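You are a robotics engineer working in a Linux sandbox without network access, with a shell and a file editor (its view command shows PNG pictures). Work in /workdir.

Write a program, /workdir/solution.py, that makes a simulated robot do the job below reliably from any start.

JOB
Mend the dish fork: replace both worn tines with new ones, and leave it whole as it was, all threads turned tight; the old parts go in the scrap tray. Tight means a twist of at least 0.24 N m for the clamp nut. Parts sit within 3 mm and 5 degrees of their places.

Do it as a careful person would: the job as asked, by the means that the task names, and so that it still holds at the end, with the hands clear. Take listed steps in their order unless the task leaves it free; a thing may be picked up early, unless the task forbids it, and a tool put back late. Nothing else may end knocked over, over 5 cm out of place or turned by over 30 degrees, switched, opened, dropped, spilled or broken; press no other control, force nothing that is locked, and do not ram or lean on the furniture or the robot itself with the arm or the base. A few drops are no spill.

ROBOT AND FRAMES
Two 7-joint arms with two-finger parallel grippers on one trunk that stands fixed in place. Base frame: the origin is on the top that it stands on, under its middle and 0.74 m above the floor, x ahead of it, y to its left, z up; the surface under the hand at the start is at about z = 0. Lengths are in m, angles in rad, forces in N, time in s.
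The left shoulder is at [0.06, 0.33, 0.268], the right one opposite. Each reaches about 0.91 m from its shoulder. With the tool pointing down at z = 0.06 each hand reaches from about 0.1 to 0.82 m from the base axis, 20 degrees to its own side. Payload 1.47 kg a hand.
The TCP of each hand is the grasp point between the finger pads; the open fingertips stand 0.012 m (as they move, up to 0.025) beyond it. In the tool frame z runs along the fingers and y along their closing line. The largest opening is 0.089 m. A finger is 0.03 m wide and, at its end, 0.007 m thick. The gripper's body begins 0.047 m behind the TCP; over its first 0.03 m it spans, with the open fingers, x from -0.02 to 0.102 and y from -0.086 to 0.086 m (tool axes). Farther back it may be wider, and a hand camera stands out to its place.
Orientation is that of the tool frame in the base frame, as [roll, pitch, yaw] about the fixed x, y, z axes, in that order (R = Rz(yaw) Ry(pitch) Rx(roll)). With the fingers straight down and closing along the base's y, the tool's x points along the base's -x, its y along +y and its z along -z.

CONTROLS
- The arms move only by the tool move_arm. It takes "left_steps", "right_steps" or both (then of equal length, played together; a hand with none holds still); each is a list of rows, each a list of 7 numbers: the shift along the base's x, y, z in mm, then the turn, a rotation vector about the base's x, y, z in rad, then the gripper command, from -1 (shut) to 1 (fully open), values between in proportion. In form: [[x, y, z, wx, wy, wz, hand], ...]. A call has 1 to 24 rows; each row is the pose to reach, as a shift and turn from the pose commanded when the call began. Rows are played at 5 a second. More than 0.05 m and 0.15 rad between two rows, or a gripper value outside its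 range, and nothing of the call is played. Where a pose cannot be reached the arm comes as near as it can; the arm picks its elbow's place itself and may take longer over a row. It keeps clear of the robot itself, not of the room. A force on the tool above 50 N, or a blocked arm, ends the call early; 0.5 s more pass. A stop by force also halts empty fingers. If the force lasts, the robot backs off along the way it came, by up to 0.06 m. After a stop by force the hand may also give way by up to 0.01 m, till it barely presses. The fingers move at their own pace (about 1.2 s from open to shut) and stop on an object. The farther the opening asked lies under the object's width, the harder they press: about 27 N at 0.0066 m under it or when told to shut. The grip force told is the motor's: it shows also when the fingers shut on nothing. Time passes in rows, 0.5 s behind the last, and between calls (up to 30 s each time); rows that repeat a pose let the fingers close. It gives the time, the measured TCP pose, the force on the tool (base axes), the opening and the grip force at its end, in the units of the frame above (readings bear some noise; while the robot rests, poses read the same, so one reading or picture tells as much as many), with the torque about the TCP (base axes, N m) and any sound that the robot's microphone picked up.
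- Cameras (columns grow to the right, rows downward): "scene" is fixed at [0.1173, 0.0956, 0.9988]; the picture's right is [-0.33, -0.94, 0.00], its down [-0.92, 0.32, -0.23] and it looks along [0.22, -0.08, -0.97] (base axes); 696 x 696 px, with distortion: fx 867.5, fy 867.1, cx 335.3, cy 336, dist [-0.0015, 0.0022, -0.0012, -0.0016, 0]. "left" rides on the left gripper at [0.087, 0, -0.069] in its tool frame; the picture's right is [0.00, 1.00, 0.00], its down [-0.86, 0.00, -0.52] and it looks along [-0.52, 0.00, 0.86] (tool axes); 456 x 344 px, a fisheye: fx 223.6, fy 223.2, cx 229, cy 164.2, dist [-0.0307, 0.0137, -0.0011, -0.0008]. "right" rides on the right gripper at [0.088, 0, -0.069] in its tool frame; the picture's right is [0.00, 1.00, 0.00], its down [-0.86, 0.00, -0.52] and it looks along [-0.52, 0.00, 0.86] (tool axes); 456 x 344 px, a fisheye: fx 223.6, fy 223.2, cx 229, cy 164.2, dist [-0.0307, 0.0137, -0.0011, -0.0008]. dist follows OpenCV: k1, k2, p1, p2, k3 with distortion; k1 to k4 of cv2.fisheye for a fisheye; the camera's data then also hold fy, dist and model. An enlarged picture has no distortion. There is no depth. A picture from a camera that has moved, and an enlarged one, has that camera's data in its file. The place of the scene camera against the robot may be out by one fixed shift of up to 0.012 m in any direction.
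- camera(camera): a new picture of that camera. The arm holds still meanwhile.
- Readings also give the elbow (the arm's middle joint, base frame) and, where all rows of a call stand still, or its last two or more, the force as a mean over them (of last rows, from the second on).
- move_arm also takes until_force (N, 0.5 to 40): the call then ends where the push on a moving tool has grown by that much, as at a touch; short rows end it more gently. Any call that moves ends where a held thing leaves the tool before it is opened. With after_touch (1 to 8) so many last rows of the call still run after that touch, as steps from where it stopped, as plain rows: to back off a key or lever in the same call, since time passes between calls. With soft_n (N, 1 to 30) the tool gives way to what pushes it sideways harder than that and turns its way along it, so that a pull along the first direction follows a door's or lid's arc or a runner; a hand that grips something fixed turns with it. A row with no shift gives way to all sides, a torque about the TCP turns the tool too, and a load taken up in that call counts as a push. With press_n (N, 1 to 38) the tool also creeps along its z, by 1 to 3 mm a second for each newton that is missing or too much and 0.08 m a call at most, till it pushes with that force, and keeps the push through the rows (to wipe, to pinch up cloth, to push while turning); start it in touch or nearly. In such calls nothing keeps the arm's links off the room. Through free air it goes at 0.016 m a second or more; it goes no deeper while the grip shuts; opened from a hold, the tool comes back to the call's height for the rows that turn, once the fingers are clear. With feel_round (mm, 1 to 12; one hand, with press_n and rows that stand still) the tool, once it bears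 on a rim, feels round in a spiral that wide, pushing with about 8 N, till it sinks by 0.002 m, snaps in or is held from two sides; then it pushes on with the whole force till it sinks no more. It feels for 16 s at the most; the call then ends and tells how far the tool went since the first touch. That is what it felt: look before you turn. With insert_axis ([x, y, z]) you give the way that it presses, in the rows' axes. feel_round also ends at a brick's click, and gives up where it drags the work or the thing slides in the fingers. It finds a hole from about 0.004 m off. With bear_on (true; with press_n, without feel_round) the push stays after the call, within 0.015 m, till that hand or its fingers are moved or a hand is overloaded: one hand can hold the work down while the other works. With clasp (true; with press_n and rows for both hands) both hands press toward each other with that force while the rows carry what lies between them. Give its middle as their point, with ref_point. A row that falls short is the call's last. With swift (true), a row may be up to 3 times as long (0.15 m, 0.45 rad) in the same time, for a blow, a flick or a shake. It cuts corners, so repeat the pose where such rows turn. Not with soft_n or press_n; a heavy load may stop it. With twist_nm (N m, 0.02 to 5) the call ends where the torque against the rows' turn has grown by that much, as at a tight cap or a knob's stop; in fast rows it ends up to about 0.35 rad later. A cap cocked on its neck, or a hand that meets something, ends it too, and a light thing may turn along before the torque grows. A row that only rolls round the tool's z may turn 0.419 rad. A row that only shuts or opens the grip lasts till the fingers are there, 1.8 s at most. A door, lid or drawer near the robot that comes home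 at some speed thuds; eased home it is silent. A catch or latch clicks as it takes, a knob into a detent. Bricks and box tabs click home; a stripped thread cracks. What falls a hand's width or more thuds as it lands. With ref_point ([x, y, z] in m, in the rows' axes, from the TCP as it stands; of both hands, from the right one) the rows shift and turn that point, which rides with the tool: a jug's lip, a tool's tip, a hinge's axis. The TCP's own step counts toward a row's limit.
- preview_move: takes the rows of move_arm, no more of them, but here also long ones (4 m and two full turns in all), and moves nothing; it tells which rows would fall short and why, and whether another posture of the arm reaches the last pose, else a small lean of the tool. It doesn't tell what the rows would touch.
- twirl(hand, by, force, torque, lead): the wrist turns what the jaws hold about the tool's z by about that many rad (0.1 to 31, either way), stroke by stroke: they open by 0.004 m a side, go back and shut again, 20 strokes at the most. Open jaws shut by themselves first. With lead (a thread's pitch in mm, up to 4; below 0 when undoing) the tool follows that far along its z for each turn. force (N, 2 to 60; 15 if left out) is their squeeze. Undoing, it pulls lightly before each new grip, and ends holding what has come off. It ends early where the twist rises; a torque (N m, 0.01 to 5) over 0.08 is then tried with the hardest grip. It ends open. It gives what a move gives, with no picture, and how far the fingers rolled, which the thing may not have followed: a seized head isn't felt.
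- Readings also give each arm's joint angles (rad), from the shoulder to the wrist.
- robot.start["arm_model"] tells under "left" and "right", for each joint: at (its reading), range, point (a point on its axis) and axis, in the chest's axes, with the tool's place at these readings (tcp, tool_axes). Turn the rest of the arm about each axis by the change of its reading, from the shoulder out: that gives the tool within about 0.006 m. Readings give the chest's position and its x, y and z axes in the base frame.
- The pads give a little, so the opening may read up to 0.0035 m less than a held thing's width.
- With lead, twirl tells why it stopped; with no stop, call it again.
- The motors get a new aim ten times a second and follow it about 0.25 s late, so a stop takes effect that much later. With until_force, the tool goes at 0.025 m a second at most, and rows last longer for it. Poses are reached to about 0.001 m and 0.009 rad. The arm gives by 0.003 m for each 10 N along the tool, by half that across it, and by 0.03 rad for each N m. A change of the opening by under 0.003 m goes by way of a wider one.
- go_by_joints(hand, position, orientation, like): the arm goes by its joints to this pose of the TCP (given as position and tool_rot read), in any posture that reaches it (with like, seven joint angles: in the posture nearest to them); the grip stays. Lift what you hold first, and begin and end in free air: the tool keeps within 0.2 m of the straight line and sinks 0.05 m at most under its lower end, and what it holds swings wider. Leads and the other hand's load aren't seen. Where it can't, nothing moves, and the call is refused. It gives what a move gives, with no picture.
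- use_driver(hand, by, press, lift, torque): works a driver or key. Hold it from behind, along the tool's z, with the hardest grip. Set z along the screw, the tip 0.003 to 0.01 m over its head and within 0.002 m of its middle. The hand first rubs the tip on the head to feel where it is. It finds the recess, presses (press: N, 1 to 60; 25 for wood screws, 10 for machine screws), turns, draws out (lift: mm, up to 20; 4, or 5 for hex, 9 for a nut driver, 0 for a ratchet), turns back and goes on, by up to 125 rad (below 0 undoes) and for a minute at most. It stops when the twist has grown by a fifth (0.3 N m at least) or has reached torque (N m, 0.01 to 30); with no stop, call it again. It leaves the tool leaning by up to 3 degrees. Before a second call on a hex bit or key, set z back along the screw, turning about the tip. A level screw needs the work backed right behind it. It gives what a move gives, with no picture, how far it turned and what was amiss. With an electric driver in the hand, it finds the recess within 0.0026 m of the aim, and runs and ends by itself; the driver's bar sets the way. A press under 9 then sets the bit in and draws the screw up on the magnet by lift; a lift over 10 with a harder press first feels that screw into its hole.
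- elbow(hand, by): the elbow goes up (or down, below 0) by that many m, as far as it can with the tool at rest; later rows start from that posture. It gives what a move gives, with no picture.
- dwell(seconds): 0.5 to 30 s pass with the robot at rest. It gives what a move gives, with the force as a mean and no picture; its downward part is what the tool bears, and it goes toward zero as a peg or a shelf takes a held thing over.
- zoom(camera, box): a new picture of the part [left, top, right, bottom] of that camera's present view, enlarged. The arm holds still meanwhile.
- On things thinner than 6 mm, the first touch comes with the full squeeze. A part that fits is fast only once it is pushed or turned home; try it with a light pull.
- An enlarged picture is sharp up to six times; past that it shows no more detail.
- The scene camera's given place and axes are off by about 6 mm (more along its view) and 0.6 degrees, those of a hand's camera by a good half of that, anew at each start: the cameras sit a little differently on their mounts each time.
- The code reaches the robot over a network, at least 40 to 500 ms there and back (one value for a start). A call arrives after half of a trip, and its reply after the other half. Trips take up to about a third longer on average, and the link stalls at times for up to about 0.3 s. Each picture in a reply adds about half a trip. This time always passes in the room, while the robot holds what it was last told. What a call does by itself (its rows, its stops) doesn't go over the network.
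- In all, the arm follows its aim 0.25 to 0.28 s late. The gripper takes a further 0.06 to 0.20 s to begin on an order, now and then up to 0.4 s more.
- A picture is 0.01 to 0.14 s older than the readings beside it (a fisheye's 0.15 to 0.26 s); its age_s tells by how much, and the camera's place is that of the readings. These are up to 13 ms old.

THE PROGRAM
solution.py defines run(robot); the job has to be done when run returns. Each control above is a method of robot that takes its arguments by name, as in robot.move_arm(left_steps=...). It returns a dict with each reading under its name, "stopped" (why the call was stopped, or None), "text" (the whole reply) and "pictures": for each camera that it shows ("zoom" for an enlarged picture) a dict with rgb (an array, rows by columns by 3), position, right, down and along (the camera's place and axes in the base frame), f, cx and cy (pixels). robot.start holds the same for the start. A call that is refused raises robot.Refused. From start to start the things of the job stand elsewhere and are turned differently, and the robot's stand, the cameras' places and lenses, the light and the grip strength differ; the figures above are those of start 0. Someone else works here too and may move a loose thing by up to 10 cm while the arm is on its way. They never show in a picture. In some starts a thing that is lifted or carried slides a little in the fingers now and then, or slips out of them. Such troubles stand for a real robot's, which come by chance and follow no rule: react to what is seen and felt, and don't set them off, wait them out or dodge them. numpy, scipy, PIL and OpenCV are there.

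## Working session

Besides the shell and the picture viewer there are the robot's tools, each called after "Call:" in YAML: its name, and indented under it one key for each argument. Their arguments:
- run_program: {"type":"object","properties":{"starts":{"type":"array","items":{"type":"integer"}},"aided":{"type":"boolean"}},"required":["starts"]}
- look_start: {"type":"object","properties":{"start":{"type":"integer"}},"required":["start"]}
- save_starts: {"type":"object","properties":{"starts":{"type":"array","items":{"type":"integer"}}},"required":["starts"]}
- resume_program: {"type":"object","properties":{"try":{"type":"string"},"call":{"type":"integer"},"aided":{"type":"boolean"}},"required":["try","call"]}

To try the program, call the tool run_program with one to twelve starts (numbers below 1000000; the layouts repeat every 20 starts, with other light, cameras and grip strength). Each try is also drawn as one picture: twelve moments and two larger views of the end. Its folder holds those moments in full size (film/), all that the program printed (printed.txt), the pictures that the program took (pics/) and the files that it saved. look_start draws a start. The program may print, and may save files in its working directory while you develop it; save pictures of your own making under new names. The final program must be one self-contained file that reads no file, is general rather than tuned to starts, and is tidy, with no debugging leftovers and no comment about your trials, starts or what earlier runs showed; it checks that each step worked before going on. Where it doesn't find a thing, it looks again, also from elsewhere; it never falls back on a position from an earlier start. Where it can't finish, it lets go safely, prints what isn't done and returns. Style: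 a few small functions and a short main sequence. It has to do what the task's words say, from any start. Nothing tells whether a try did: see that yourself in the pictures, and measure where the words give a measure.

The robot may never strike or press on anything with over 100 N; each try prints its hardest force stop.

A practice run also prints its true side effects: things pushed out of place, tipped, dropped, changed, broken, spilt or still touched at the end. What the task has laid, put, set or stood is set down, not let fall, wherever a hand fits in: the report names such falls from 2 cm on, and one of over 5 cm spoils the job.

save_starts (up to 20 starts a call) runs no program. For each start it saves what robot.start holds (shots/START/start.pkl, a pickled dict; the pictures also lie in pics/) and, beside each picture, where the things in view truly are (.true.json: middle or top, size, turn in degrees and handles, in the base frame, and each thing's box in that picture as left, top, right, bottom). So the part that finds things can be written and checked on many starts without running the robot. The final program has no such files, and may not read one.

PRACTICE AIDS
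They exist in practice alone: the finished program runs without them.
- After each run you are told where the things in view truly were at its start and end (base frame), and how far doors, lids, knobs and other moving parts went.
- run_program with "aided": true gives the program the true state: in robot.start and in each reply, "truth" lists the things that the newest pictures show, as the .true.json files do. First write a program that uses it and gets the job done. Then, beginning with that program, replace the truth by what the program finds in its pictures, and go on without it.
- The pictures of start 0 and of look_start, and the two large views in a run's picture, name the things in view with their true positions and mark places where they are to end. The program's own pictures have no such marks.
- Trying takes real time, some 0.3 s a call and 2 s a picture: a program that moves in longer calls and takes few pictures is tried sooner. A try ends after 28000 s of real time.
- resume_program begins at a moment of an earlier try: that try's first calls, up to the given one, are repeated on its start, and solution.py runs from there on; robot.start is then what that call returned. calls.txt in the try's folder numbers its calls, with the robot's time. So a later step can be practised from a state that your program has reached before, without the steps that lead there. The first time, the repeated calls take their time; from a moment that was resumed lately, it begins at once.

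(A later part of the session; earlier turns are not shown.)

```bash
cd /workdir; mkdir -p tmp; python3 -c "
import pickle,numpy as np,cv2
for g in range(0,20,4):
    ims=[pickle.load(open(f'shots/{i}/start.pkl','rb'))['pictures']['scene']['rgb'] for i in range(g,g+4)]
    im=np.vstack([np.hstack(ims[:2]),np.hstack(ims[2:])])
    cv2.imwrite(f'tmp/scenes{g}.png',im[:,:,::-1])
import json
for i in range(20):
    d=json.load(open(f'shots/{i}/pics/000_scene.true.json'))
    print(i,d)
" | cut -c1-1500
```

```text
0 {'time_s': 0.0, 'things': [{'name': 'new tine', 'centre': [0.381, 0.048, 0.009], 'size': [0.222, 0.02, 0.017], 'yaw': -82.0, 'tilt': 0, 'foot_top_z': [0.0, 0.017], 'box': [200, 260, 376, 363]}, {'name': 'new tine', 'centre': [0.437, 0.018, 0.009], 'size': [0.222, 0.02, 0.017], 'yaw': 87.0, 'tilt': 0, 'foot_top_z': [0.0, 0.017], 'box': [205, 223, 389, 294]}, {'name': 'fork hood', 'centre': [0.296, -0.1, 0.065], 'size': [0.055, 0.091, 0.056], 'yaw': -90.0, 'tilt': 0, 'foot_top_z': [0.037, 0.093], 'box': [400, 271, 481, 373]}, {'name': 'worn tine', 'centre': [0.27, -0.011, 0.053], 'size': [0.222, 0.02, 0.017], 'yaw': -90.0, 'tilt': 0, 'foot_top_z': [0.045, 0.062], 'box': [273, 346, 428, 417]}, {'name': 'worn tine', 'centre': [0.322, -0.011, 0.053], 'size': [0.222, 0.02, 0.017], 'yaw': -90.0, 'tilt': 0, 'foot_top_z': [0.045, 0.062], 'box': [257, 303, 411, 373]}, {'name': 'scrap tray', 'top': [0.356, 0.259, 0.004], 'size': [0.112, 0.262], 'yaw': -86.0}, {'name': 'scrap tray', 'centre': [0.356, 0.259, 0.015], 'size': [0.12, 0.27, 0.03], 'yaw': -86.0, 'tilt': 0, 'foot_top_z': [0.0, 0.03], 'box': [29, 265, 213, 519]}, {'name': 'leaflet', 'centre': [0.625, -0.03, 0.133], 'size': [0.42, 0.193, 0.265], 'yaw': -90.0, 'tilt': 0, 'foot_top_z': [0.0, 0.265], 'box': [41, -27, 462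, 235]}]}
1 {'time_s': 0.0, 'things': [{'name': 'new tine', 'centre': [0.381, 0.01, 0.009], 'size': [0.222, 0.02, 0.017], 'yaw': -70.0, 'tilt': 0, 'foot_top_z': [0.0, 0.017], 'box': [257, 397, 431, 546]}, {'name': 'new tine', 'centre': [0.463, 0.004, 0.009], 'size': [0.222, 0.02, 0.017], 'yaw': -91.0, 'tilt': 0, 'foot_top_z': [0.0, 0.017], 'box': [359, 370, 484, 540]}, {'name': 'fork hood', 'centre': [0.296, -0.1, 0.065], 'size': [0.055, 0.091, 0.056], 'yaw': -90.0, 'tilt': 0, 'foot_top_z': [0.037, 0.093], 'box': [216, 471, 354, 602]}, {'name': 'worn tine', 'centre': [0.27, -0.011, 0.053], 'size': [0.222, 0.02, 0.017], 'yaw': -90.0, 'tilt': 0, 'foot_top_z': [0.045, 0.062], 'box': [171, 391, 276, 588]}, {'name': 'worn tine', 'centre': [0.322, -0.011, 0.053], 'size': [0.222, 0.02, 0.017], 'yaw': -90.0, 'tilt': 0, 'foot_top_z': [0.045, 0.062], 'box': [226, 378, 340, 566]}, {'name': 'scrap tray', 'top': [0.303, 0.266, 0.004], 'size': [0.112, 0.262], 'yaw': -103.0}, {'name': 'scrap tray', 'centre': [0.303, 0.266, 0.015], 'size': [0.12, 0.27, 0.03], 'yaw': -103.0, 'tilt': 0, 'foot_top_z': [0.0, 0.03], 'box': [40, 278, 305, 384]}, {'name': 'leaflet', 'centre': [0.619, 0.011, 0.133], 'size': [0.42, 0.193, 0.265], 'yaw': -90.0, 'tilt': 0, 'foot_top_z': [0.0, 0.265], 'box': [376, 71, 697, 593]}]}
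2 {'time_s': 0.0, 'things': [{'name': 'new tine', 'centre': [0.294, 0.126, 0.009], 'size': [0.222, 0.02, 0.017], 'yaw': -15.0, 'tilt': 0, 'foot_top_z': [0.0, 0.017], 'box': [148, 310, 282, 342]}, {'name': 'new tine', 'centre': [0.469, 0.073, 0.009], 'size': [0.222, 0.02, 0.017], 'yaw': 100.0, 'tilt': 0, 'foot_top_z': [0.0, 0.017], 'box': [283, 269, 387, 363]}, {'name': 'fork hood', 'centre': [0.296, -0.1, 0.065], 'size': [0.055, 0.091, 0.056], 'yaw': -90.0, 'tilt': 0, 'foot_top_z': [0.037, 0.093], 'box': [217, 360, 308, 445]}, {'name': 'worn tine', 'centre': [0.27, -0.011, 0.053], 'size': [0.222, 0.02, 0.017], 'yaw': -90.0, 'tilt': 0, 'foot_top_z': [0.045, 0.062], 'box': [179, 310, 258, 436]}, {'name': 'worn tine', 'centre': [0.322, -0.011, 0.053], 'size': [0.222, 0.02, 0.017], 'yaw': -90.0, 'tilt': 0, 'foot_top_z': [0.045, 0.062], 'box': [216, 299, 299, 421]}, {'name': 'scrap tray', 'top': [0.402, 0.289, 0.004], 'size': [0.112, 0.262], 'yaw': -83.0}, {'name': 'scrap tray', 'centre': [0.402, 0.289, 0.015], 'size': [0.12, 0.27, 0.03], 'yaw': -83.0, 'tilt': 0, 'foot_top_z': [0.0, 0.03], 'box': [174, 188, 325, 294]}, {'name': 'leaflet', 'centre': [0.623, -0.05, 0.133], 'size': [0.42, 0.193, 0.265], 'yaw': -90.0, 'tilt': 0, 'foot_top_z': [0.0, 0.265], 'box': [344, 85, 648, 465]}, {'name': 'stop pin', 'centre': [0.361, -0.45, 0.011], 'size': [0.016, 0.016, 0.022], 'yaw': 90.0, 'tilt': 0, 'foot_top_z': [0.0, 0.022], 'box': [453, 635, 471, 660]}, {'name': 'stop pin', 'centre': [0.41
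3 {'time_s': 0.0, 'things': [{'name': 'new tine', 'centre': [0.369, 0.033, 0.009], 'size': [0.222, 0.02, 0.017], 'yaw': -88.0, 'tilt': 0, 'foot_top_z': [0.0, 0.017], 'box': [210, 267, 326, 376]}, {'name': 'new tine', 'centre': [0.434, 0.057, 0.009], 'size': [0.222, 0.02, 0.017], 'yaw': -89.0, 'tilt': 0, 'foot_top_z': [0.0, 0.017], 'box': [160, 257, 281, 363]}, {'name': 'fork hood', 'centre': [0.296, -0.1, 0.065], 'size': [0.055, 0.091, 0.056], 'yaw': -90.0, 'tilt': 0, 'foot_top_z': [0.037, 0.093], 'box': [335, 216, 414, 294]}, {'name': 'worn tine', 'centre': [0.27, -0.011, 0.053], 'size': [0.222, 0.02, 0.017], 'yaw': -90.0, 'tilt': 0, 'foot_top_z': [0.045, 0.062], 'box': [289, 275, 385, 368]}, {'name': 'worn tine', 'centre': [0.322, -0.011, 0.053], 'size': [0.222, 0.02, 0.017], 'yaw': -90.0, 'tilt': 0, 'foot_top_z': [0.045, 0.062], 'box': [256, 259, 357, 348]}, {'name': 'scrap tray', 'top': [0.327, 0.318, 0.004], 'size': [0.112, 0.262], 'yaw': -77.0}, {'name': 'leaflet', 'centre': [0.588, -0.07, 0.133], 'size': [0.42, 0.193, 0.265], 'yaw': -90.0, 'tilt': 0, 'foot_top_z': [0.0, 0.265], 'box': [57, -10, 339, 326]}, {'name': 'scrap tray', 'centre': [0.327, 0.318, 0.015], 'size': [0.12, 0.27, 0.03], 'yaw': -77.0, 'tilt': 0, 'foot_top_z': [0.0, 0.03]}]}
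4 {'time_s': 0.0, 'things': [{'name': 'new tine', 'centre': [0.376, 0.225, 0.009], 'size': [0.222, 0.02, 0.017], 'yaw': -97.0, 'tilt': 0, 'foot_top_z': [0.0, 0.017], 'box': [257, 295, 348, 387]}, {'name': 'new tine', 'centre': [0.449, 0.039, 0.009], 'size': [0.222, 0.02, 0.017], 'yaw': -86.0, 'tilt': 0, 'foot_top_z': [0.0, 0.017], 'box': [282, 228, 339, 304]}, {'name': 'fork hood', 'centre': [0.296, 0.1, 0.065], 'size': [0.055, 0.091, 0.056], 'yaw': -90.0, 'tilt': 0, 'foot_top_z': [0.037, 0.093], 'box': [354, 242, 424, 302]}, {'name': 'worn tine', 'centre': [0.27, 0.189, 0.053], 'size': [0.222, 0.02, 0.017], 'yaw': -90.0, 'tilt': 0, 'foot_top_z': [0.045, 0.062], 'box': [350, 287, 408, 369]}, {'name': 'worn tine', 'centre': [0.322, 0.189, 0.053], 'size': [0.222, 0.02, 0.017], 'yaw': -90.0, 'tilt': 0, 'foot_top_z': [0.045, 0.062], 'box': [313, 280, 376, 359]}, {'name': 'scrap tray', 'top': [0.253, 0.506, 0.004], 'size': [0.112, 0.262], 'yaw': -71.0}, {'name': 'scrap tray', 'centre': [0.253, 0.506, 0.015], 'size': [0.12, 0.27, 0.03], 'yaw': -71.0, 'tilt': 0, 'foot_top_z': [0.0, 0.03], 'box': [170, 448, 428, 563]}, {'name': 'leaflet', 'centre': [0.616, 0.184, 0.133], 'size': [0.42, 0.193, 0.265], 'yaw': -89.0, 'tilt': 0, 'foot_top_z': [0.0, 0.265], 'box': [16, 77, 290, 386]}, {'name': 'yellow lane button', 'centre': [0.271, 0.754, 0.024], 'size': [0.024, 0.024, 0.036], 'yaw': -90.0, 'tilt': 0, 'foot_top_z': [0.006, 0.042], 'box': [145, 684, 176, 702]}, {'name': 'red lane button',
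5 {'time_s': 0.0, 'things': [{'name': 'new tine', 'centre': [0.397, 0.176, 0.009], 'size': [0.222, 0.02, 0.017], 'yaw': -88.0, 'tilt': 0, 'foot_top_z': [0.0, 0.017], 'box': [289, 278, 358, 378]}, {'name': 'new tine', 'centre': [0.458, 0.253, 0.009], 'size': [0.222, 0.02, 0.017], 'yaw': 95.0, 'tilt': 0, 'foot_top_z': [0.0, 0.017], 'box': [223, 293, 298, 403]}, {'name': 'fork hood', 'centre': [0.296, 0.1, 0.065], 'size': [0.055, 0.091, 0.056], 'yaw': -90.0, 'tilt': 0, 'foot_top_z': [0.037, 0.093], 'box': [376, 245, 452, 311]}, {'name': 'worn tine', 'centre': [0.27, 0.189, 0.053], 'size': [0.222, 0.02, 0.017], 'yaw': -90.0, 'tilt': 0, 'foot_top_z': [0.045, 0.062], 'box': [375, 294, 434, 383]}, {'name': 'worn tine', 'centre': [0.322, 0.189, 0.053], 'size': [0.222, 0.02, 0.017], 'yaw': -90.0, 'tilt': 0, 'foot_top_z': [0.045, 0.062], 'box': [335, 286, 399, 372]}, {'name': 'scrap tray', 'top': [0.263, 0.464, 0.004], 'size': [0.112, 0.262], 'yaw': -77.0}, {'name': 'leaflet', 'centre': [0.604, 0.143, 0.133], 'size': [0.42, 0.193, 0.265], 'yaw': -91.0, 'tilt': 0, 'foot_top_z': [0.0, 0.265], 'box': [48, 92, 324, 384]}, {'name': 'scrap tray', 'centre': [0.263, 0.464, 0.015], 'size': [0.12, 0.27, 0.03], 'yaw': -77.0, 'tilt': 0, 'foot_top_z': [0.0, 0.03], 'box': [199, 434, 465, 568]}, {'name': 'stop pin', 'centre': [0.416, -0.25, 0.011], 'size': [0.016, 0.016, 0.022], 'yaw': 90.0, 'tilt': 0, 'foot_top_z': [0.0, 0.022], 'box': [403, 182, 413, 196]}, {'name': 'stop pin', 'centre': [0.361, -0
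6 {'time_s': 0.0, 'things': [{'name': 'new tine', 'centre': [0.367, 0.022, 0.009], 'size': [0.222, 0.02, 0.017], 'yaw': -82.0, 'tilt': 0, 'foot_top_z': [0.0, 0.017], 'box': [204, 322, 318, 465]}, {'name': 'new tine', 'centre': [0.458, 0.048, 0.009], 'size': [0.222, 0.02, 0.017], 'yaw': 109.0, 'tilt': 0, 'foot_top_z': [0.0, 0.017], 'box': [146, 294, 238, 442]}, {'name': 'fork hood', 'centre': [0.296, -0.1, 0.065], 'size': [0.055, 0.091, 0.056], 'yaw': -90.0, 'tilt': 0, 'foot_top_z': [0.037, 0.093], 'box': [331, 280, 420, 372]}, {'name': 'worn tine', 'centre': [0.27, -0.011, 0.053], 'size': [0.222, 0.02, 0.017], 'yaw': -90.0, 'tilt': 0, 'foot_top_z': [0.045, 0.062], 'box': [276, 350, 386, 465]}, {'name': 'worn tine', 'centre': [0.322, -0.011, 0.053], 'size': [0.222, 0.02, 0.017], 'yaw': -90.0, 'tilt': 0, 'foot_top_z': [0.045, 0.062], 'box': [240, 329, 354, 439]}, {'name': 'scrap tray', 'top': [0.333, 0.254, 0.004], 'size': [0.112, 0.262], 'yaw': -97.0}, {'name': 'scrap tray', 'centre': [0.333, 0.254, 0.015], 'size': [0.12, 0.27, 0.03], 'yaw': -97.0, 'tilt': 0, 'foot_top_z': [0.0, 0.03], 'box': [24, 427, 268, 677]}, {'name': 'leaflet', 'centre': [0.625, -0.03, 0.133], 'size': [0.42, 0.193, 0.265], 'yaw': -90.0, 'tilt': 0, 'foot_top_z': [0.0, 0.265], 'box': [-28, 10, 300, 406]}, {'name': 'yellow lane button', 'centre': [0.271, 0.554, 0.024], 'size': [0.024, 0.024, 0.036], 'yaw': -90.0, 'tilt': 0, 'foot_top_z': [0.006, 0.042]}]}
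7 {'time_s': 0.0, 'things': [{'name': 'new tine', 'centre': [0.446, 0.153, 0.009], 'size': [0.222, 0.02, 0.017], 'yaw': -96.0, 'tilt': 0, 'foot_top_z': [0.0, 0.017], 'box': [157, 315, 243, 417]}, {'name': 'new tine', 'centre': [0.161, 0.037, 0.009], 'size': [0.222, 0.02, 0.017], 'yaw': -75.0, 'tilt': 0, 'foot_top_z': [0.0, 0.017]}, {'name': 'fork hood', 'centre': [0.296, 0.0, 0.065], 'size': [0.055, 0.091, 0.056], 'yaw': -90.0, 'tilt': 0, 'foot_top_z': [0.037, 0.093], 'box': [290, 271, 353, 329]}, {'name': 'worn tine', 'centre': [0.27, 0.089, 0.053], 'size': [0.222, 0.02, 0.017], 'yaw': -90.0, 'tilt': 0, 'foot_top_z': [0.045, 0.062], 'box': [283, 317, 337, 405]}, {'name': 'worn tine', 'centre': [0.322, 0.089, 0.053], 'size': [0.222, 0.02, 0.017], 'yaw': -90.0, 'tilt': 0, 'foot_top_z': [0.045, 0.062], 'box': [251, 309, 309, 395]}, {'name': 'scrap tray', 'top': [0.268, 0.397, 0.004], 'size': [0.112, 0.262], 'yaw': -103.0}, {'name': 'stop pin', 'centre': [0.416, -0.35, 0.011], 'size': [0.016, 0.016, 0.022], 'yaw': 90.0, 'tilt': 0, 'foot_top_z': [0.0, 0.022]}, {'name': 'stop pin', 'centre': [0.361, -0.35, 0.011], 'size': [0.016, 0.016, 0.022], 'yaw': 90.0, 'tilt': 0, 'foot_top_z': [0.0, 0.022]}, {'name': 'thumb nut', 'centre': [0.416, -0.41, 0.009], 'size': [0.026, 0.026, 0.017], 'yaw': 90.0, 'tilt': 0, 'foot_top_z': [0.0, 0.017]}, {'name': 'thumb nut', 'centre': [0.356, -0.41, 0.009], 'size': [0.026, 0.026, 0.017], 'yaw': 90.0, 'tilt': 0, 'foot_top_z': [0.0, 0.017]}, {'name': 't
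8 {'time_s': 0.0, 'things': [{'name': 'new tine', 'centre': [0.375, 0.275, 0.009], 'size': [0.222, 0.02, 0.017], 'yaw': -91.0, 'tilt': 0, 'foot_top_z': [0.0, 0.017], 'box': [297, 264, 380, 351]}, {'name': 'new tine', 'centre': [0.429, 0.317, 0.009], 'size': [0.222, 0.02, 0.017], 'yaw': -93.0, 'tilt': 0, 'foot_top_z': [0.0, 0.017], 'box': [248, 266, 346, 353]}, {'name': 'fork hood', 'centre': [0.296, 0.2, 0.065], 'size': [0.055, 0.091, 0.056], 'yaw': -90.0, 'tilt': 0, 'foot_top_z': [0.037, 0.093], 'box': [379, 235, 449, 300]}, {'name': 'worn tine', 'centre': [0.27, 0.289, 0.053], 'size': [0.222, 0.02, 0.017], 'yaw': -90.0, 'tilt': 0, 'foot_top_z': [0.045, 0.062], 'box': [354, 284, 427, 365]}, {'name': 'worn tine', 'centre': [0.322, 0.289, 0.053], 'size': [0.222, 0.02, 0.017], 'yaw': -90.0, 'tilt': 0, 'foot_top_z': [0.045, 0.062], 'box': [322, 272, 399, 350]}, {'name': 'scrap tray', 'top': [0.246, 0.57, 0.004], 'size': [0.112, 0.262], 'yaw': -58.0}, {'name': 'leaflet', 'centre': [0.603, 0.249, 0.133], 'size': [0.42, 0.193, 0.265], 'yaw': -94.0, 'tilt': 0, 'foot_top_z': [0.0, 0.265], 'box': [82, 50, 355, 342]}, {'name': 'stop pin', 'centre': [0.361, -0.15, 0.011], 'size': [0.016, 0.016, 0.022], 'yaw': 90.0, 'tilt': 0, 'foot_top_z': [0.0, 0.022], 'box': [461, 177, 471, 191]}, {'name': 'stop pin', 'centre': [0.416, -0.15, 0.011], 'size': [0.016, 0.016, 0.022], 'yaw': 90.0, 'tilt': 0, 'foot_top_z': [0.0, 0.022], 'box': [436, 170, 445, 182]}, {'name': 'scrap tray', 'centre': [0.246,
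9 {'time_s': 0.0, 'things': [{'name': 'new tine', 'centre': [0.159, 0.061, 0.009], 'size': [0.222, 0.02, 0.017], 'yaw': -125.0, 'tilt': 0, 'foot_top_z': [0.0, 0.017], 'box': [234, 407, 255, 527]}, {'name': 'new tine', 'centre': [0.29, 0.201, 0.009], 'size': [0.222, 0.02, 0.017], 'yaw': 0.0, 'tilt': 0, 'foot_top_z': [0.0, 0.017], 'box': [199, 344, 302, 415]}, {'name': 'fork hood', 'centre': [0.296, -0.05, 0.065], 'size': [0.055, 0.091, 0.056], 'yaw': -90.0, 'tilt': 0, 'foot_top_z': [0.037, 0.093], 'box': [321, 396, 387, 469]}, {'name': 'worn tine', 'centre': [0.27, 0.039, 0.053], 'size': [0.222, 0.02, 0.017], 'yaw': -90.0, 'tilt': 0, 'foot_top_z': [0.045, 0.062], 'box': [255, 374, 356, 459]}, {'name': 'worn tine', 'centre': [0.322, 0.039, 0.053], 'size': [0.222, 0.02, 0.017], 'yaw': -90.0, 'tilt': 0, 'foot_top_z': [0.045, 0.062], 'box': [278, 360, 379, 442]}, {'name': 'scrap tray', 'top': [0.28, 0.351, 0.004], 'size': [0.112, 0.262], 'yaw': -112.0}, {'name': 'stop pin', 'centre': [0.416, -0.4, 0.011], 'size': [0.016, 0.016, 0.022], 'yaw': 90.0, 'tilt': 0, 'foot_top_z': [0.0, 0.022], 'box': [579, 539, 594, 555]}, {'name': 'scrap tray', 'centre': [0.28, 0.351, 0.015], 'size': [0.12, 0.27, 0.03], 'yaw': -112.0, 'tilt': 0, 'foot_top_z': [0.0, 0.03], 'box': [123, 299, 274, 380]}, {'name': 'stop pin', 'centre': [0.361, -0.4, 0.011], 'size': [0.016, 0.016, 0.022], 'yaw': 90.0, 'tilt': 0, 'foot_top_z': [0.0, 0.022], 'box': [559, 564, 574, 581]}, {'name': 'thumb nut', 'centre': [0.416,
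10 {'time_s': 0.0, 'things': [{'name': 'new tine', 'centre': [0.136, 0.047, 0.009], 'size': [0.222, 0.02, 0.017], 'yaw': 77.0, 'tilt': 0, 'foot_top_z': [0.0, 0.017], 'box': [37, 383, 72, 567]}, {'name': 'new tine', 'centre': [0.424, 0.031, 0.009], 'size': [0.222, 0.02, 0.017], 'yaw': -75.0, 'tilt': 0, 'foot_top_z': [0.0, 0.017], 'box': [268, 329, 418, 464]}, {'name': 'fork hood', 'centre': [0.296, -0.1, 0.065], 'size': [0.055, 0.091, 0.056], 'yaw': -90.0, 'tilt': 0, 'foot_top_z': [0.037, 0.093], 'box': [201, 426, 324, 541]}, {'name': 'worn tine', 'centre': [0.27, -0.011, 0.053], 'size': [0.222, 0.02, 0.017], 'yaw': -90.0, 'tilt': 0, 'foot_top_z': [0.045, 0.062], 'box': [160, 350, 255, 529]}, {'name': 'worn tine', 'centre': [0.322, -0.011, 0.053], 'size': [0.222, 0.02, 0.017], 'yaw': -90.0, 'tilt': 0, 'foot_top_z': [0.045, 0.062], 'box': [210, 337, 312, 510]}, {'name': 'scrap tray', 'top': [0.305, 0.257, 0.004], 'size': [0.112, 0.262], 'yaw': -85.0}, {'name': 'scrap tray', 'centre': [0.305, 0.257, 0.015], 'size': [0.12, 0.27, 0.03], 'yaw': -85.0, 'tilt': 0, 'foot_top_z': [0.0, 0.03], 'box': [52, 227, 291, 365]}, {'name': 'leaflet', 'centre': [0.603, -0.048, 0.133], 'size': [0.42, 0.193, 0.265], 'yaw': -89.0, 'tilt': 0, 'foot_top_z': [0.0, 0.265], 'box': [357, 68, 697, 585]}]}
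11 {'time_s': 0.0, 'things': [{'name': 'new tine', 'centre': [0.397, -0.031, 0.009], 'size': [0.222, 0.02, 0.017], 'yaw': 101.0, 'tilt': 0, 'foot_top_z': [0.0, 0.017], 'box': [345, 370, 457, 505]}, {'name': 'new tine', 'centre': [0.465, 0.024, 0.009], 'size': [0.222, 0.02, 0.017], 'yaw': -86.0, 'tilt': 0, 'foot_top_z': [0.0, 0.017], 'box': [393, 333, 487, 459]}, {'name': 'fork hood', 'centre': [0.296, -0.1, 0.065], 'size': [0.055, 0.091, 0.056], 'yaw': -90.0, 'tilt': 0, 'foot_top_z': [0.037, 0.093], 'box': [274, 406, 376, 496]}, {'name': 'worn tine', 'centre': [0.27, -0.011, 0.053], 'size': [0.222, 0.02, 0.017], 'yaw': -90.0, 'tilt': 0, 'foot_top_z': [0.045, 0.062], 'box': [255, 340, 314, 486]}, {'name': 'worn tine', 'centre': [0.322, -0.011, 0.053], 'size': [0.222, 0.02, 0.017], 'yaw': -90.0, 'tilt': 0, 'foot_top_z': [0.045, 0.062], 'box': [298, 334, 364, 477]}, {'name': 'scrap tray', 'top': [0.447, 0.256, 0.004], 'size': [0.112, 0.262], 'yaw': -90.0}, {'name': 'leaflet', 'centre': [0.605, -0.1, 0.133], 'size': [0.42, 0.193, 0.265], 'yaw': -90.0, 'tilt': 0, 'foot_top_z': [0.0, 0.265], 'box': [444, 146, 697, 623]}, {'name': 'scrap tray', 'centre': [0.447, 0.256, 0.015], 'size': [0.12, 0.27, 0.03], 'yaw': -90.0, 'tilt': 0, 'foot_top_z': [0.0, 0.03], 'box': [269, 248, 471, 329]}]}
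12 {'time_s': 0.0, 'things': [{'name': 'new tine', 'centre': [0.374, 0.005, 0.009], 'size': [0.222, 0.02, 0.017], 'yaw': -96.0, 'tilt': 0, 'foot_top_z': [0.0, 0.017], 'box': [257, 343, 338, 517]}, {'name': 'new tine', 'centre': [0.448, -0.016, 0.009], 'size': [0.222, 0.02, 0.017], 'yaw': -89.0, 'tilt': 0, 'foot_top_z': [0.0, 0.017], 'box': [321, 339, 441, 509]}, {'name': 'fork hood', 'centre': [0.296, -0.1, 0.065], 'size': [0.055, 0.091, 0.056], 'yaw': -90.0, 'tilt': 0, 'foot_top_z': [0.037, 0.093], 'box': [182, 425, 314, 548]}, {'name': 'worn tine', 'centre': [0.27, -0.011, 0.053], 'size': [0.222, 0.02, 0.017], 'yaw': -90.0, 'tilt': 0, 'foot_top_z': [0.045, 0.062], 'box': [144, 346, 240, 535]}, {'name': 'worn tine', 'centre': [0.322, -0.011, 0.053], 'size': [0.222, 0.02, 0.017], 'yaw': -90.0, 'tilt': 0, 'foot_top_z': [0.045, 0.062], 'box': [198, 333, 301, 515]}, {'name': 'scrap tray', 'top': [0.336, 0.217, 0.004], 'size': [0.112, 0.262], 'yaw': -87.0}, {'name': 'scrap tray', 'centre': [0.336, 0.217, 0.015], 'size': [0.12, 0.27, 0.03], 'yaw': -87.0, 'tilt': 0, 'foot_top_z': [0.0, 0.03], 'box': [54, 235, 324, 376]}, {'name': 'leaflet', 'centre': [0.606, -0.025, 0.133], 'size': [0.42, 0.193, 0.265], 'yaw': -86.0, 'tilt': 0, 'foot_top_z': [0.0, 0.265], 'box': [342, 45, 697, 577]}]}
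13 {'time_s': 0.0, 'things': [{'name': 'new tine', 'centre': [0.382, 0.179, 0.009], 'size': [0.222, 0.02, 0.017], 'yaw': 104.0, 'tilt': 0, 'foot_top_z': [0.0, 0.017], 'box': [253, 224, 449, 306]}, {'name': 'new tine', 'centre': [0.463, 0.115, 0.009], 'size': [0.222, 0.02, 0.017], 'yaw': -85.0, 'tilt': 0, 'foot_top_z': [0.0, 0.017], 'box': [304, 168, 500, 220]}, {'name': 'fork hood', 'centre': [0.296, 0.0, 0.065], 'size': [0.055, 0.091, 0.056], 'yaw': -90.0, 'tilt': 0, 'foot_top_z': [0.037, 0.093], 'box': [497, 259, 570, 361]}, {'name': 'worn tine', 'centre': [0.27, 0.089, 0.053], 'size': [0.222, 0.02, 0.017], 'yaw': -90.0, 'tilt': 0, 'foot_top_z': [0.045, 0.062], 'box': [339, 330, 509, 364]}, {'name': 'worn tine', 'centre': [0.322, 0.089, 0.053], 'size': [0.222, 0.02, 0.017], 'yaw': -90.0, 'tilt': 0, 'foot_top_z': [0.045, 0.062], 'box': [336, 282, 503, 316]}, {'name': 'scrap tray', 'top': [0.367, 0.411, 0.004], 'size': [0.112, 0.262], 'yaw': -74.0}, {'name': 'leaflet', 'centre': [0.615, 0.077, 0.133], 'size': [0.42, 0.193, 0.265], 'yaw': -90.0, 'tilt': 0, 'foot_top_z': [0.0, 0.265], 'box': [223, -27, 619, 162]}, {'name': 'scrap tray', 'centre': [0.367, 0.411, 0.015], 'size': [0.12, 0.27, 0.03], 'yaw': -74.0, 'tilt': 0, 'foot_top_z': [0.0, 0.03], 'box': [53, 165, 231, 423]}, {'name': 'stop pin', 'centre': [0.416, -0.35, 0.011], 'size': [0.016, 0.016, 0.022], 'yaw': 90.0, 'tilt': 0, 'foot_top_z': [0.0, 0.022]}, {'name': 'stop pin', 'centre': [0.361, -0.35, 0.011], 'size': [0.01
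14 {'time_s': 0.0, 'things': [{'name': 'new tine', 'centre': [0.108, 0.14, 0.009], 'size': [0.222, 0.02, 0.017], 'yaw': 113.0, 'tilt': 0, 'foot_top_z': [0.0, 0.017], 'box': [201, 502, 405, 569]}, {'name': 'new tine', 'centre': [0.419, 0.138, 0.009], 'size': [0.222, 0.02, 0.017], 'yaw': -59.0, 'tilt': 0, 'foot_top_z': [0.0, 0.017], 'box': [384, 390, 559, 422]}, {'name': 'fork hood', 'centre': [0.296, 0.1, 0.065], 'size': [0.055, 0.091, 0.056], 'yaw': -90.0, 'tilt': 0, 'foot_top_z': [0.037, 0.093], 'box': [397, 380, 485, 474]}, {'name': 'worn tine', 'centre': [0.27, 0.189, 0.053], 'size': [0.222, 0.02, 0.017], 'yaw': -90.0, 'tilt': 0, 'foot_top_z': [0.045, 0.062], 'box': [293, 366, 448, 460]}, {'name': 'worn tine', 'centre': [0.322, 0.189, 0.053], 'size': [0.222, 0.02, 0.017], 'yaw': -90.0, 'tilt': 0, 'foot_top_z': [0.045, 0.062], 'box': [321, 349, 473, 437]}, {'name': 'scrap tray', 'top': [0.341, 0.516, 0.004], 'size': [0.112, 0.262], 'yaw': -106.0}, {'name': 'leaflet', 'centre': [0.617, 0.177, 0.133], 'size': [0.42, 0.193, 0.265], 'yaw': -90.0, 'tilt': 0, 'foot_top_z': [0.0, 0.265], 'box': [373, 121, 697, 426]}, {'name': 'scrap tray', 'centre': [0.341, 0.516, 0.015], 'size': [0.12, 0.27, 0.03], 'yaw': -106.0, 'tilt': 0, 'foot_top_z': [0.0, 0.03], 'box': [165, 273, 324, 366]}, {'name': 'stop pin', 'centre': [0.416, -0.25, 0.011], 'size': [0.016, 0.016, 0.022], 'yaw': 90.0, 'tilt': 0, 'foot_top_z': [0.0, 0.022]}, {'name': 'stop pin', 'centre': [0.361, -0.25, 0.011], 'size': [0.
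15 {'time_s': 0.0, 'things': [{'name': 'new tine', 'centre': [0.409, 0.046, 0.009], 'size': [0.222, 0.02, 0.017], 'yaw': 93.0, 'tilt': 0, 'foot_top_z': [0.0, 0.017], 'box': [262, 353, 432, 454]}, {'name': 'new tine', 'centre': [0.46, 0.02, 0.009], 'size': [0.222, 0.02, 0.017], 'yaw': -89.0, 'tilt': 0, 'foot_top_z': [0.0, 0.017], 'box': [307, 333, 473, 438]}, {'name': 'fork hood', 'centre': [0.296, -0.1, 0.065], 'size': [0.055, 0.091, 0.056], 'yaw': -90.0, 'tilt': 0, 'foot_top_z': [0.037, 0.093], 'box': [341, 445, 442, 565]}, {'name': 'worn tine', 'centre': [0.27, -0.011, 0.053], 'size': [0.222, 0.02, 0.017], 'yaw': -90.0, 'tilt': 0, 'foot_top_z': [0.045, 0.062], 'box': [215, 417, 347, 522]}, {'name': 'worn tine', 'centre': [0.322, -0.011, 0.053], 'size': [0.222, 0.02, 0.017], 'yaw': -90.0, 'tilt': 0, 'foot_top_z': [0.045, 0.062], 'box': [249, 388, 379, 481]}, {'name': 'scrap tray', 'top': [0.414, 0.301, 0.004], 'size': [0.112, 0.262], 'yaw': -103.0}, {'name': 'leaflet', 'centre': [0.594, -0.112, 0.133], 'size': [0.42, 0.193, 0.265], 'yaw': -91.0, 'tilt': 0, 'foot_top_z': [0.0, 0.265], 'box': [354, 98, 697, 521]}, {'name': 'scrap tray', 'centre': [0.414, 0.301, 0.015], 'size': [0.12, 0.27, 0.03], 'yaw': -103.0, 'tilt': 0, 'foot_top_z': [0.0, 0.03], 'box': [69, 225, 296, 379]}]}
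16 {'time_s': 0.0, 'things': [{'name': 'new tine', 'centre': [0.376, 0.162, 0.009], 'size': [0.222, 0.02, 0.017], 'yaw': -84.0, 'tilt': 0, 'foot_top_z': [0.0, 0.017], 'box': [350, 408, 509, 554]}, {'name': 'new tine', 'centre': [0.465, 0.152, 0.009], 'size': [0.222, 0.02, 0.017], 'yaw': -86.0, 'tilt': 0, 'foot_top_z': [0.0, 0.017], 'box': [418, 378, 576, 521]}, {'name': 'fork hood', 'centre': [0.296, 0.1, 0.065], 'size': [0.055, 0.091, 0.056], 'yaw': -90.0, 'tilt': 0, 'foot_top_z': [0.037, 0.093], 'box': [352, 474, 462, 588]}, {'name': 'worn tine', 'centre': [0.27, 0.189, 0.053], 'size': [0.222, 0.02, 0.017], 'yaw': -90.0, 'tilt': 0, 'foot_top_z': [0.045, 0.062], 'box': [265, 407, 364, 530]}, {'name': 'worn tine', 'centre': [0.322, 0.189, 0.053], 'size': [0.222, 0.02, 0.017], 'yaw': -90.0, 'tilt': 0, 'foot_top_z': [0.045, 0.062], 'box': [305, 385, 406, 497]}, {'name': 'scrap tray', 'top': [0.264, 0.488, 0.004], 'size': [0.112, 0.262], 'yaw': -75.0}, {'name': 'leaflet', 'centre': [0.597, 0.152, 0.133], 'size': [0.42, 0.193, 0.265], 'yaw': -91.0, 'tilt': 0, 'foot_top_z': [0.0, 0.265], 'box': [403, 108, 697, 572]}, {'name': 'scrap tray', 'centre': [0.264, 0.488, 0.015], 'size': [0.12, 0.27, 0.03], 'yaw': -75.0, 'tilt': 0, 'foot_top_z': [0.0, 0.03], 'box': [105, 254, 294, 432]}, {'name': 'stop pin', 'centre': [0.416, -0.25, 0.011], 'size': [0.016, 0.016, 0.022], 'yaw': 90.0, 'tilt': 0, 'foot_top_z': [0.0, 0.022]}, {'name': 'stop pin', 'centre': [0.361, -0.25, 0.011], 'size': [0.0
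17 {'time_s': 0.0, 'things': [{'name': 'new tine', 'centre': [0.403, 0.301, 0.009], 'size': [0.222, 0.02, 0.017], 'yaw': 93.0, 'tilt': 0, 'foot_top_z': [0.0, 0.017], 'box': [259, 277, 379, 382]}, {'name': 'new tine', 'centre': [0.479, 0.335, 0.009], 'size': [0.222, 0.02, 0.017], 'yaw': 95.0, 'tilt': 0, 'foot_top_z': [0.0, 0.017], 'box': [200, 265, 320, 369]}, {'name': 'fork hood', 'centre': [0.296, 0.2, 0.065], 'size': [0.055, 0.091, 0.056], 'yaw': -90.0, 'tilt': 0, 'foot_top_z': [0.037, 0.093], 'box': [397, 250, 485, 333]}, {'name': 'worn tine', 'centre': [0.27, 0.289, 0.053], 'size': [0.222, 0.02, 0.017], 'yaw': -90.0, 'tilt': 0, 'foot_top_z': [0.045, 0.062], 'box': [345, 312, 451, 405]}, {'name': 'worn tine', 'centre': [0.322, 0.289, 0.053], 'size': [0.222, 0.02, 0.017], 'yaw': -90.0, 'tilt': 0, 'foot_top_z': [0.045, 0.062], 'box': [310, 293, 422, 382]}, {'name': 'scrap tray', 'top': [0.237, 0.507, 0.004], 'size': [0.112, 0.262], 'yaw': -91.0}, {'name': 'leaflet', 'centre': [0.616, 0.291, 0.133], 'size': [0.42, 0.193, 0.265], 'yaw': -91.0, 'tilt': 0, 'foot_top_z': [0.0, 0.265], 'box': [17, 25, 365, 368]}, {'name': 'scrap tray', 'centre': [0.237, 0.507, 0.015], 'size': [0.12, 0.27, 0.03], 'yaw': -91.0, 'tilt': 0, 'foot_top_z': [0.0, 0.03], 'box': [181, 391, 444, 616]}, {'name': 'stop pin', 'centre': [0.416, -0.15, 0.011], 'size': [0.016, 0.016, 0.022], 'yaw': 90.0, 'tilt': 0, 'foot_top_z': [0.0, 0.022], 'box': [497, 176, 509, 192]}, {'name': 'stop pin', 'centre': [0.361, -0
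18 {'time_s': 0.0, 'things': [{'name': 'new tine', 'centre': [0.382, -0.083, 0.009], 'size': [0.222, 0.02, 0.017], 'yaw': -83.0, 'tilt': 0, 'foot_top_z': [0.0, 0.017], 'box': [348, 429, 560, 557]}, {'name': 'new tine', 'centre': [0.446, 0.016, 0.009], 'size': [0.222, 0.02, 0.017], 'yaw': 94.0, 'tilt': 0, 'foot_top_z': [0.0, 0.017], 'box': [317, 348, 506, 461]}, {'name': 'fork hood', 'centre': [0.296, -0.1, 0.065], 'size': [0.055, 0.091, 0.056], 'yaw': -90.0, 'tilt': 0, 'foot_top_z': [0.037, 0.093], 'box': [357, 461, 472, 595]}, {'name': 'worn tine', 'centre': [0.27, -0.011, 0.053], 'size': [0.222, 0.02, 0.017], 'yaw': -90.0, 'tilt': 0, 'foot_top_z': [0.045, 0.062], 'box': [221, 424, 365, 545]}, {'name': 'worn tine', 'centre': [0.322, -0.011, 0.053], 'size': [0.222, 0.02, 0.017], 'yaw': -90.0, 'tilt': 0, 'foot_top_z': [0.045, 0.062], 'box': [259, 393, 401, 500]}, {'name': 'scrap tray', 'top': [0.427, 0.288, 0.004], 'size': [0.112, 0.262], 'yaw': -90.0}, {'name': 'leaflet', 'centre': [0.625, -0.03, 0.133], 'size': [0.42, 0.193, 0.265], 'yaw': -90.0, 'tilt': 0, 'foot_top_z': [0.0, 0.265], 'box': [338, 38, 697, 484]}, {'name': 'scrap tray', 'centre': [0.427, 0.288, 0.015], 'size': [0.12, 0.27, 0.03], 'yaw': -90.0, 'tilt': 0, 'foot_top_z': [0.0, 0.03], 'box': [88, 205, 321, 386]}]}
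19 {'time_s': 0.0, 'things': [{'name': 'new tine', 'centre': [0.384, 0.066, 0.009], 'size': [0.222, 0.02, 0.017], 'yaw': 109.0, 'tilt': 0, 'foot_top_z': [0.0, 0.017], 'box': [195, 329, 297, 473]}, {'name': 'new tine', 'centre': [0.46, 0.039, 0.009], 'size': [0.222, 0.02, 0.017], 'yaw': -88.0, 'tilt': 0, 'foot_top_z': [0.0, 0.017], 'box': [150, 302, 290, 412]}, {'name': 'fork hood', 'centre': [0.296, -0.1, 0.065], 'size': [0.055, 0.091, 0.056], 'yaw': -90.0, 'tilt': 0, 'foot_top_z': [0.037, 0.093], 'box': [354, 284, 442, 374]}, {'name': 'worn tine', 'centre': [0.27, -0.011, 0.053], 'size': [0.222, 0.02, 0.017], 'yaw': -90.0, 'tilt': 0, 'foot_top_z': [0.045, 0.062], 'box': [288, 352, 406, 453]}, {'name': 'worn tine', 'centre': [0.322, -0.011, 0.053], 'size': [0.222, 0.02, 0.017], 'yaw': -90.0, 'tilt': 0, 'foot_top_z': [0.045, 0.062], 'box': [255, 330, 376, 427]}, {'name': 'scrap tray', 'top': [0.331, 0.311, 0.004], 'size': [0.112, 0.262], 'yaw': -83.0}, {'name': 'leaflet', 'centre': [0.603, -0.047, 0.133], 'size': [0.42, 0.193, 0.265], 'yaw': -87.0, 'tilt': 0, 'foot_top_z': [0.0, 0.265], 'box': [32, 24, 352, 393]}, {'name': 'scrap tray', 'centre': [0.331, 0.311, 0.015], 'size': [0.12, 0.27, 0.03], 'yaw': -83.0, 'tilt': 0, 'foot_top_z': [0.0, 0.03], 'box': [-22, 448, 215, 612]}]}
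```

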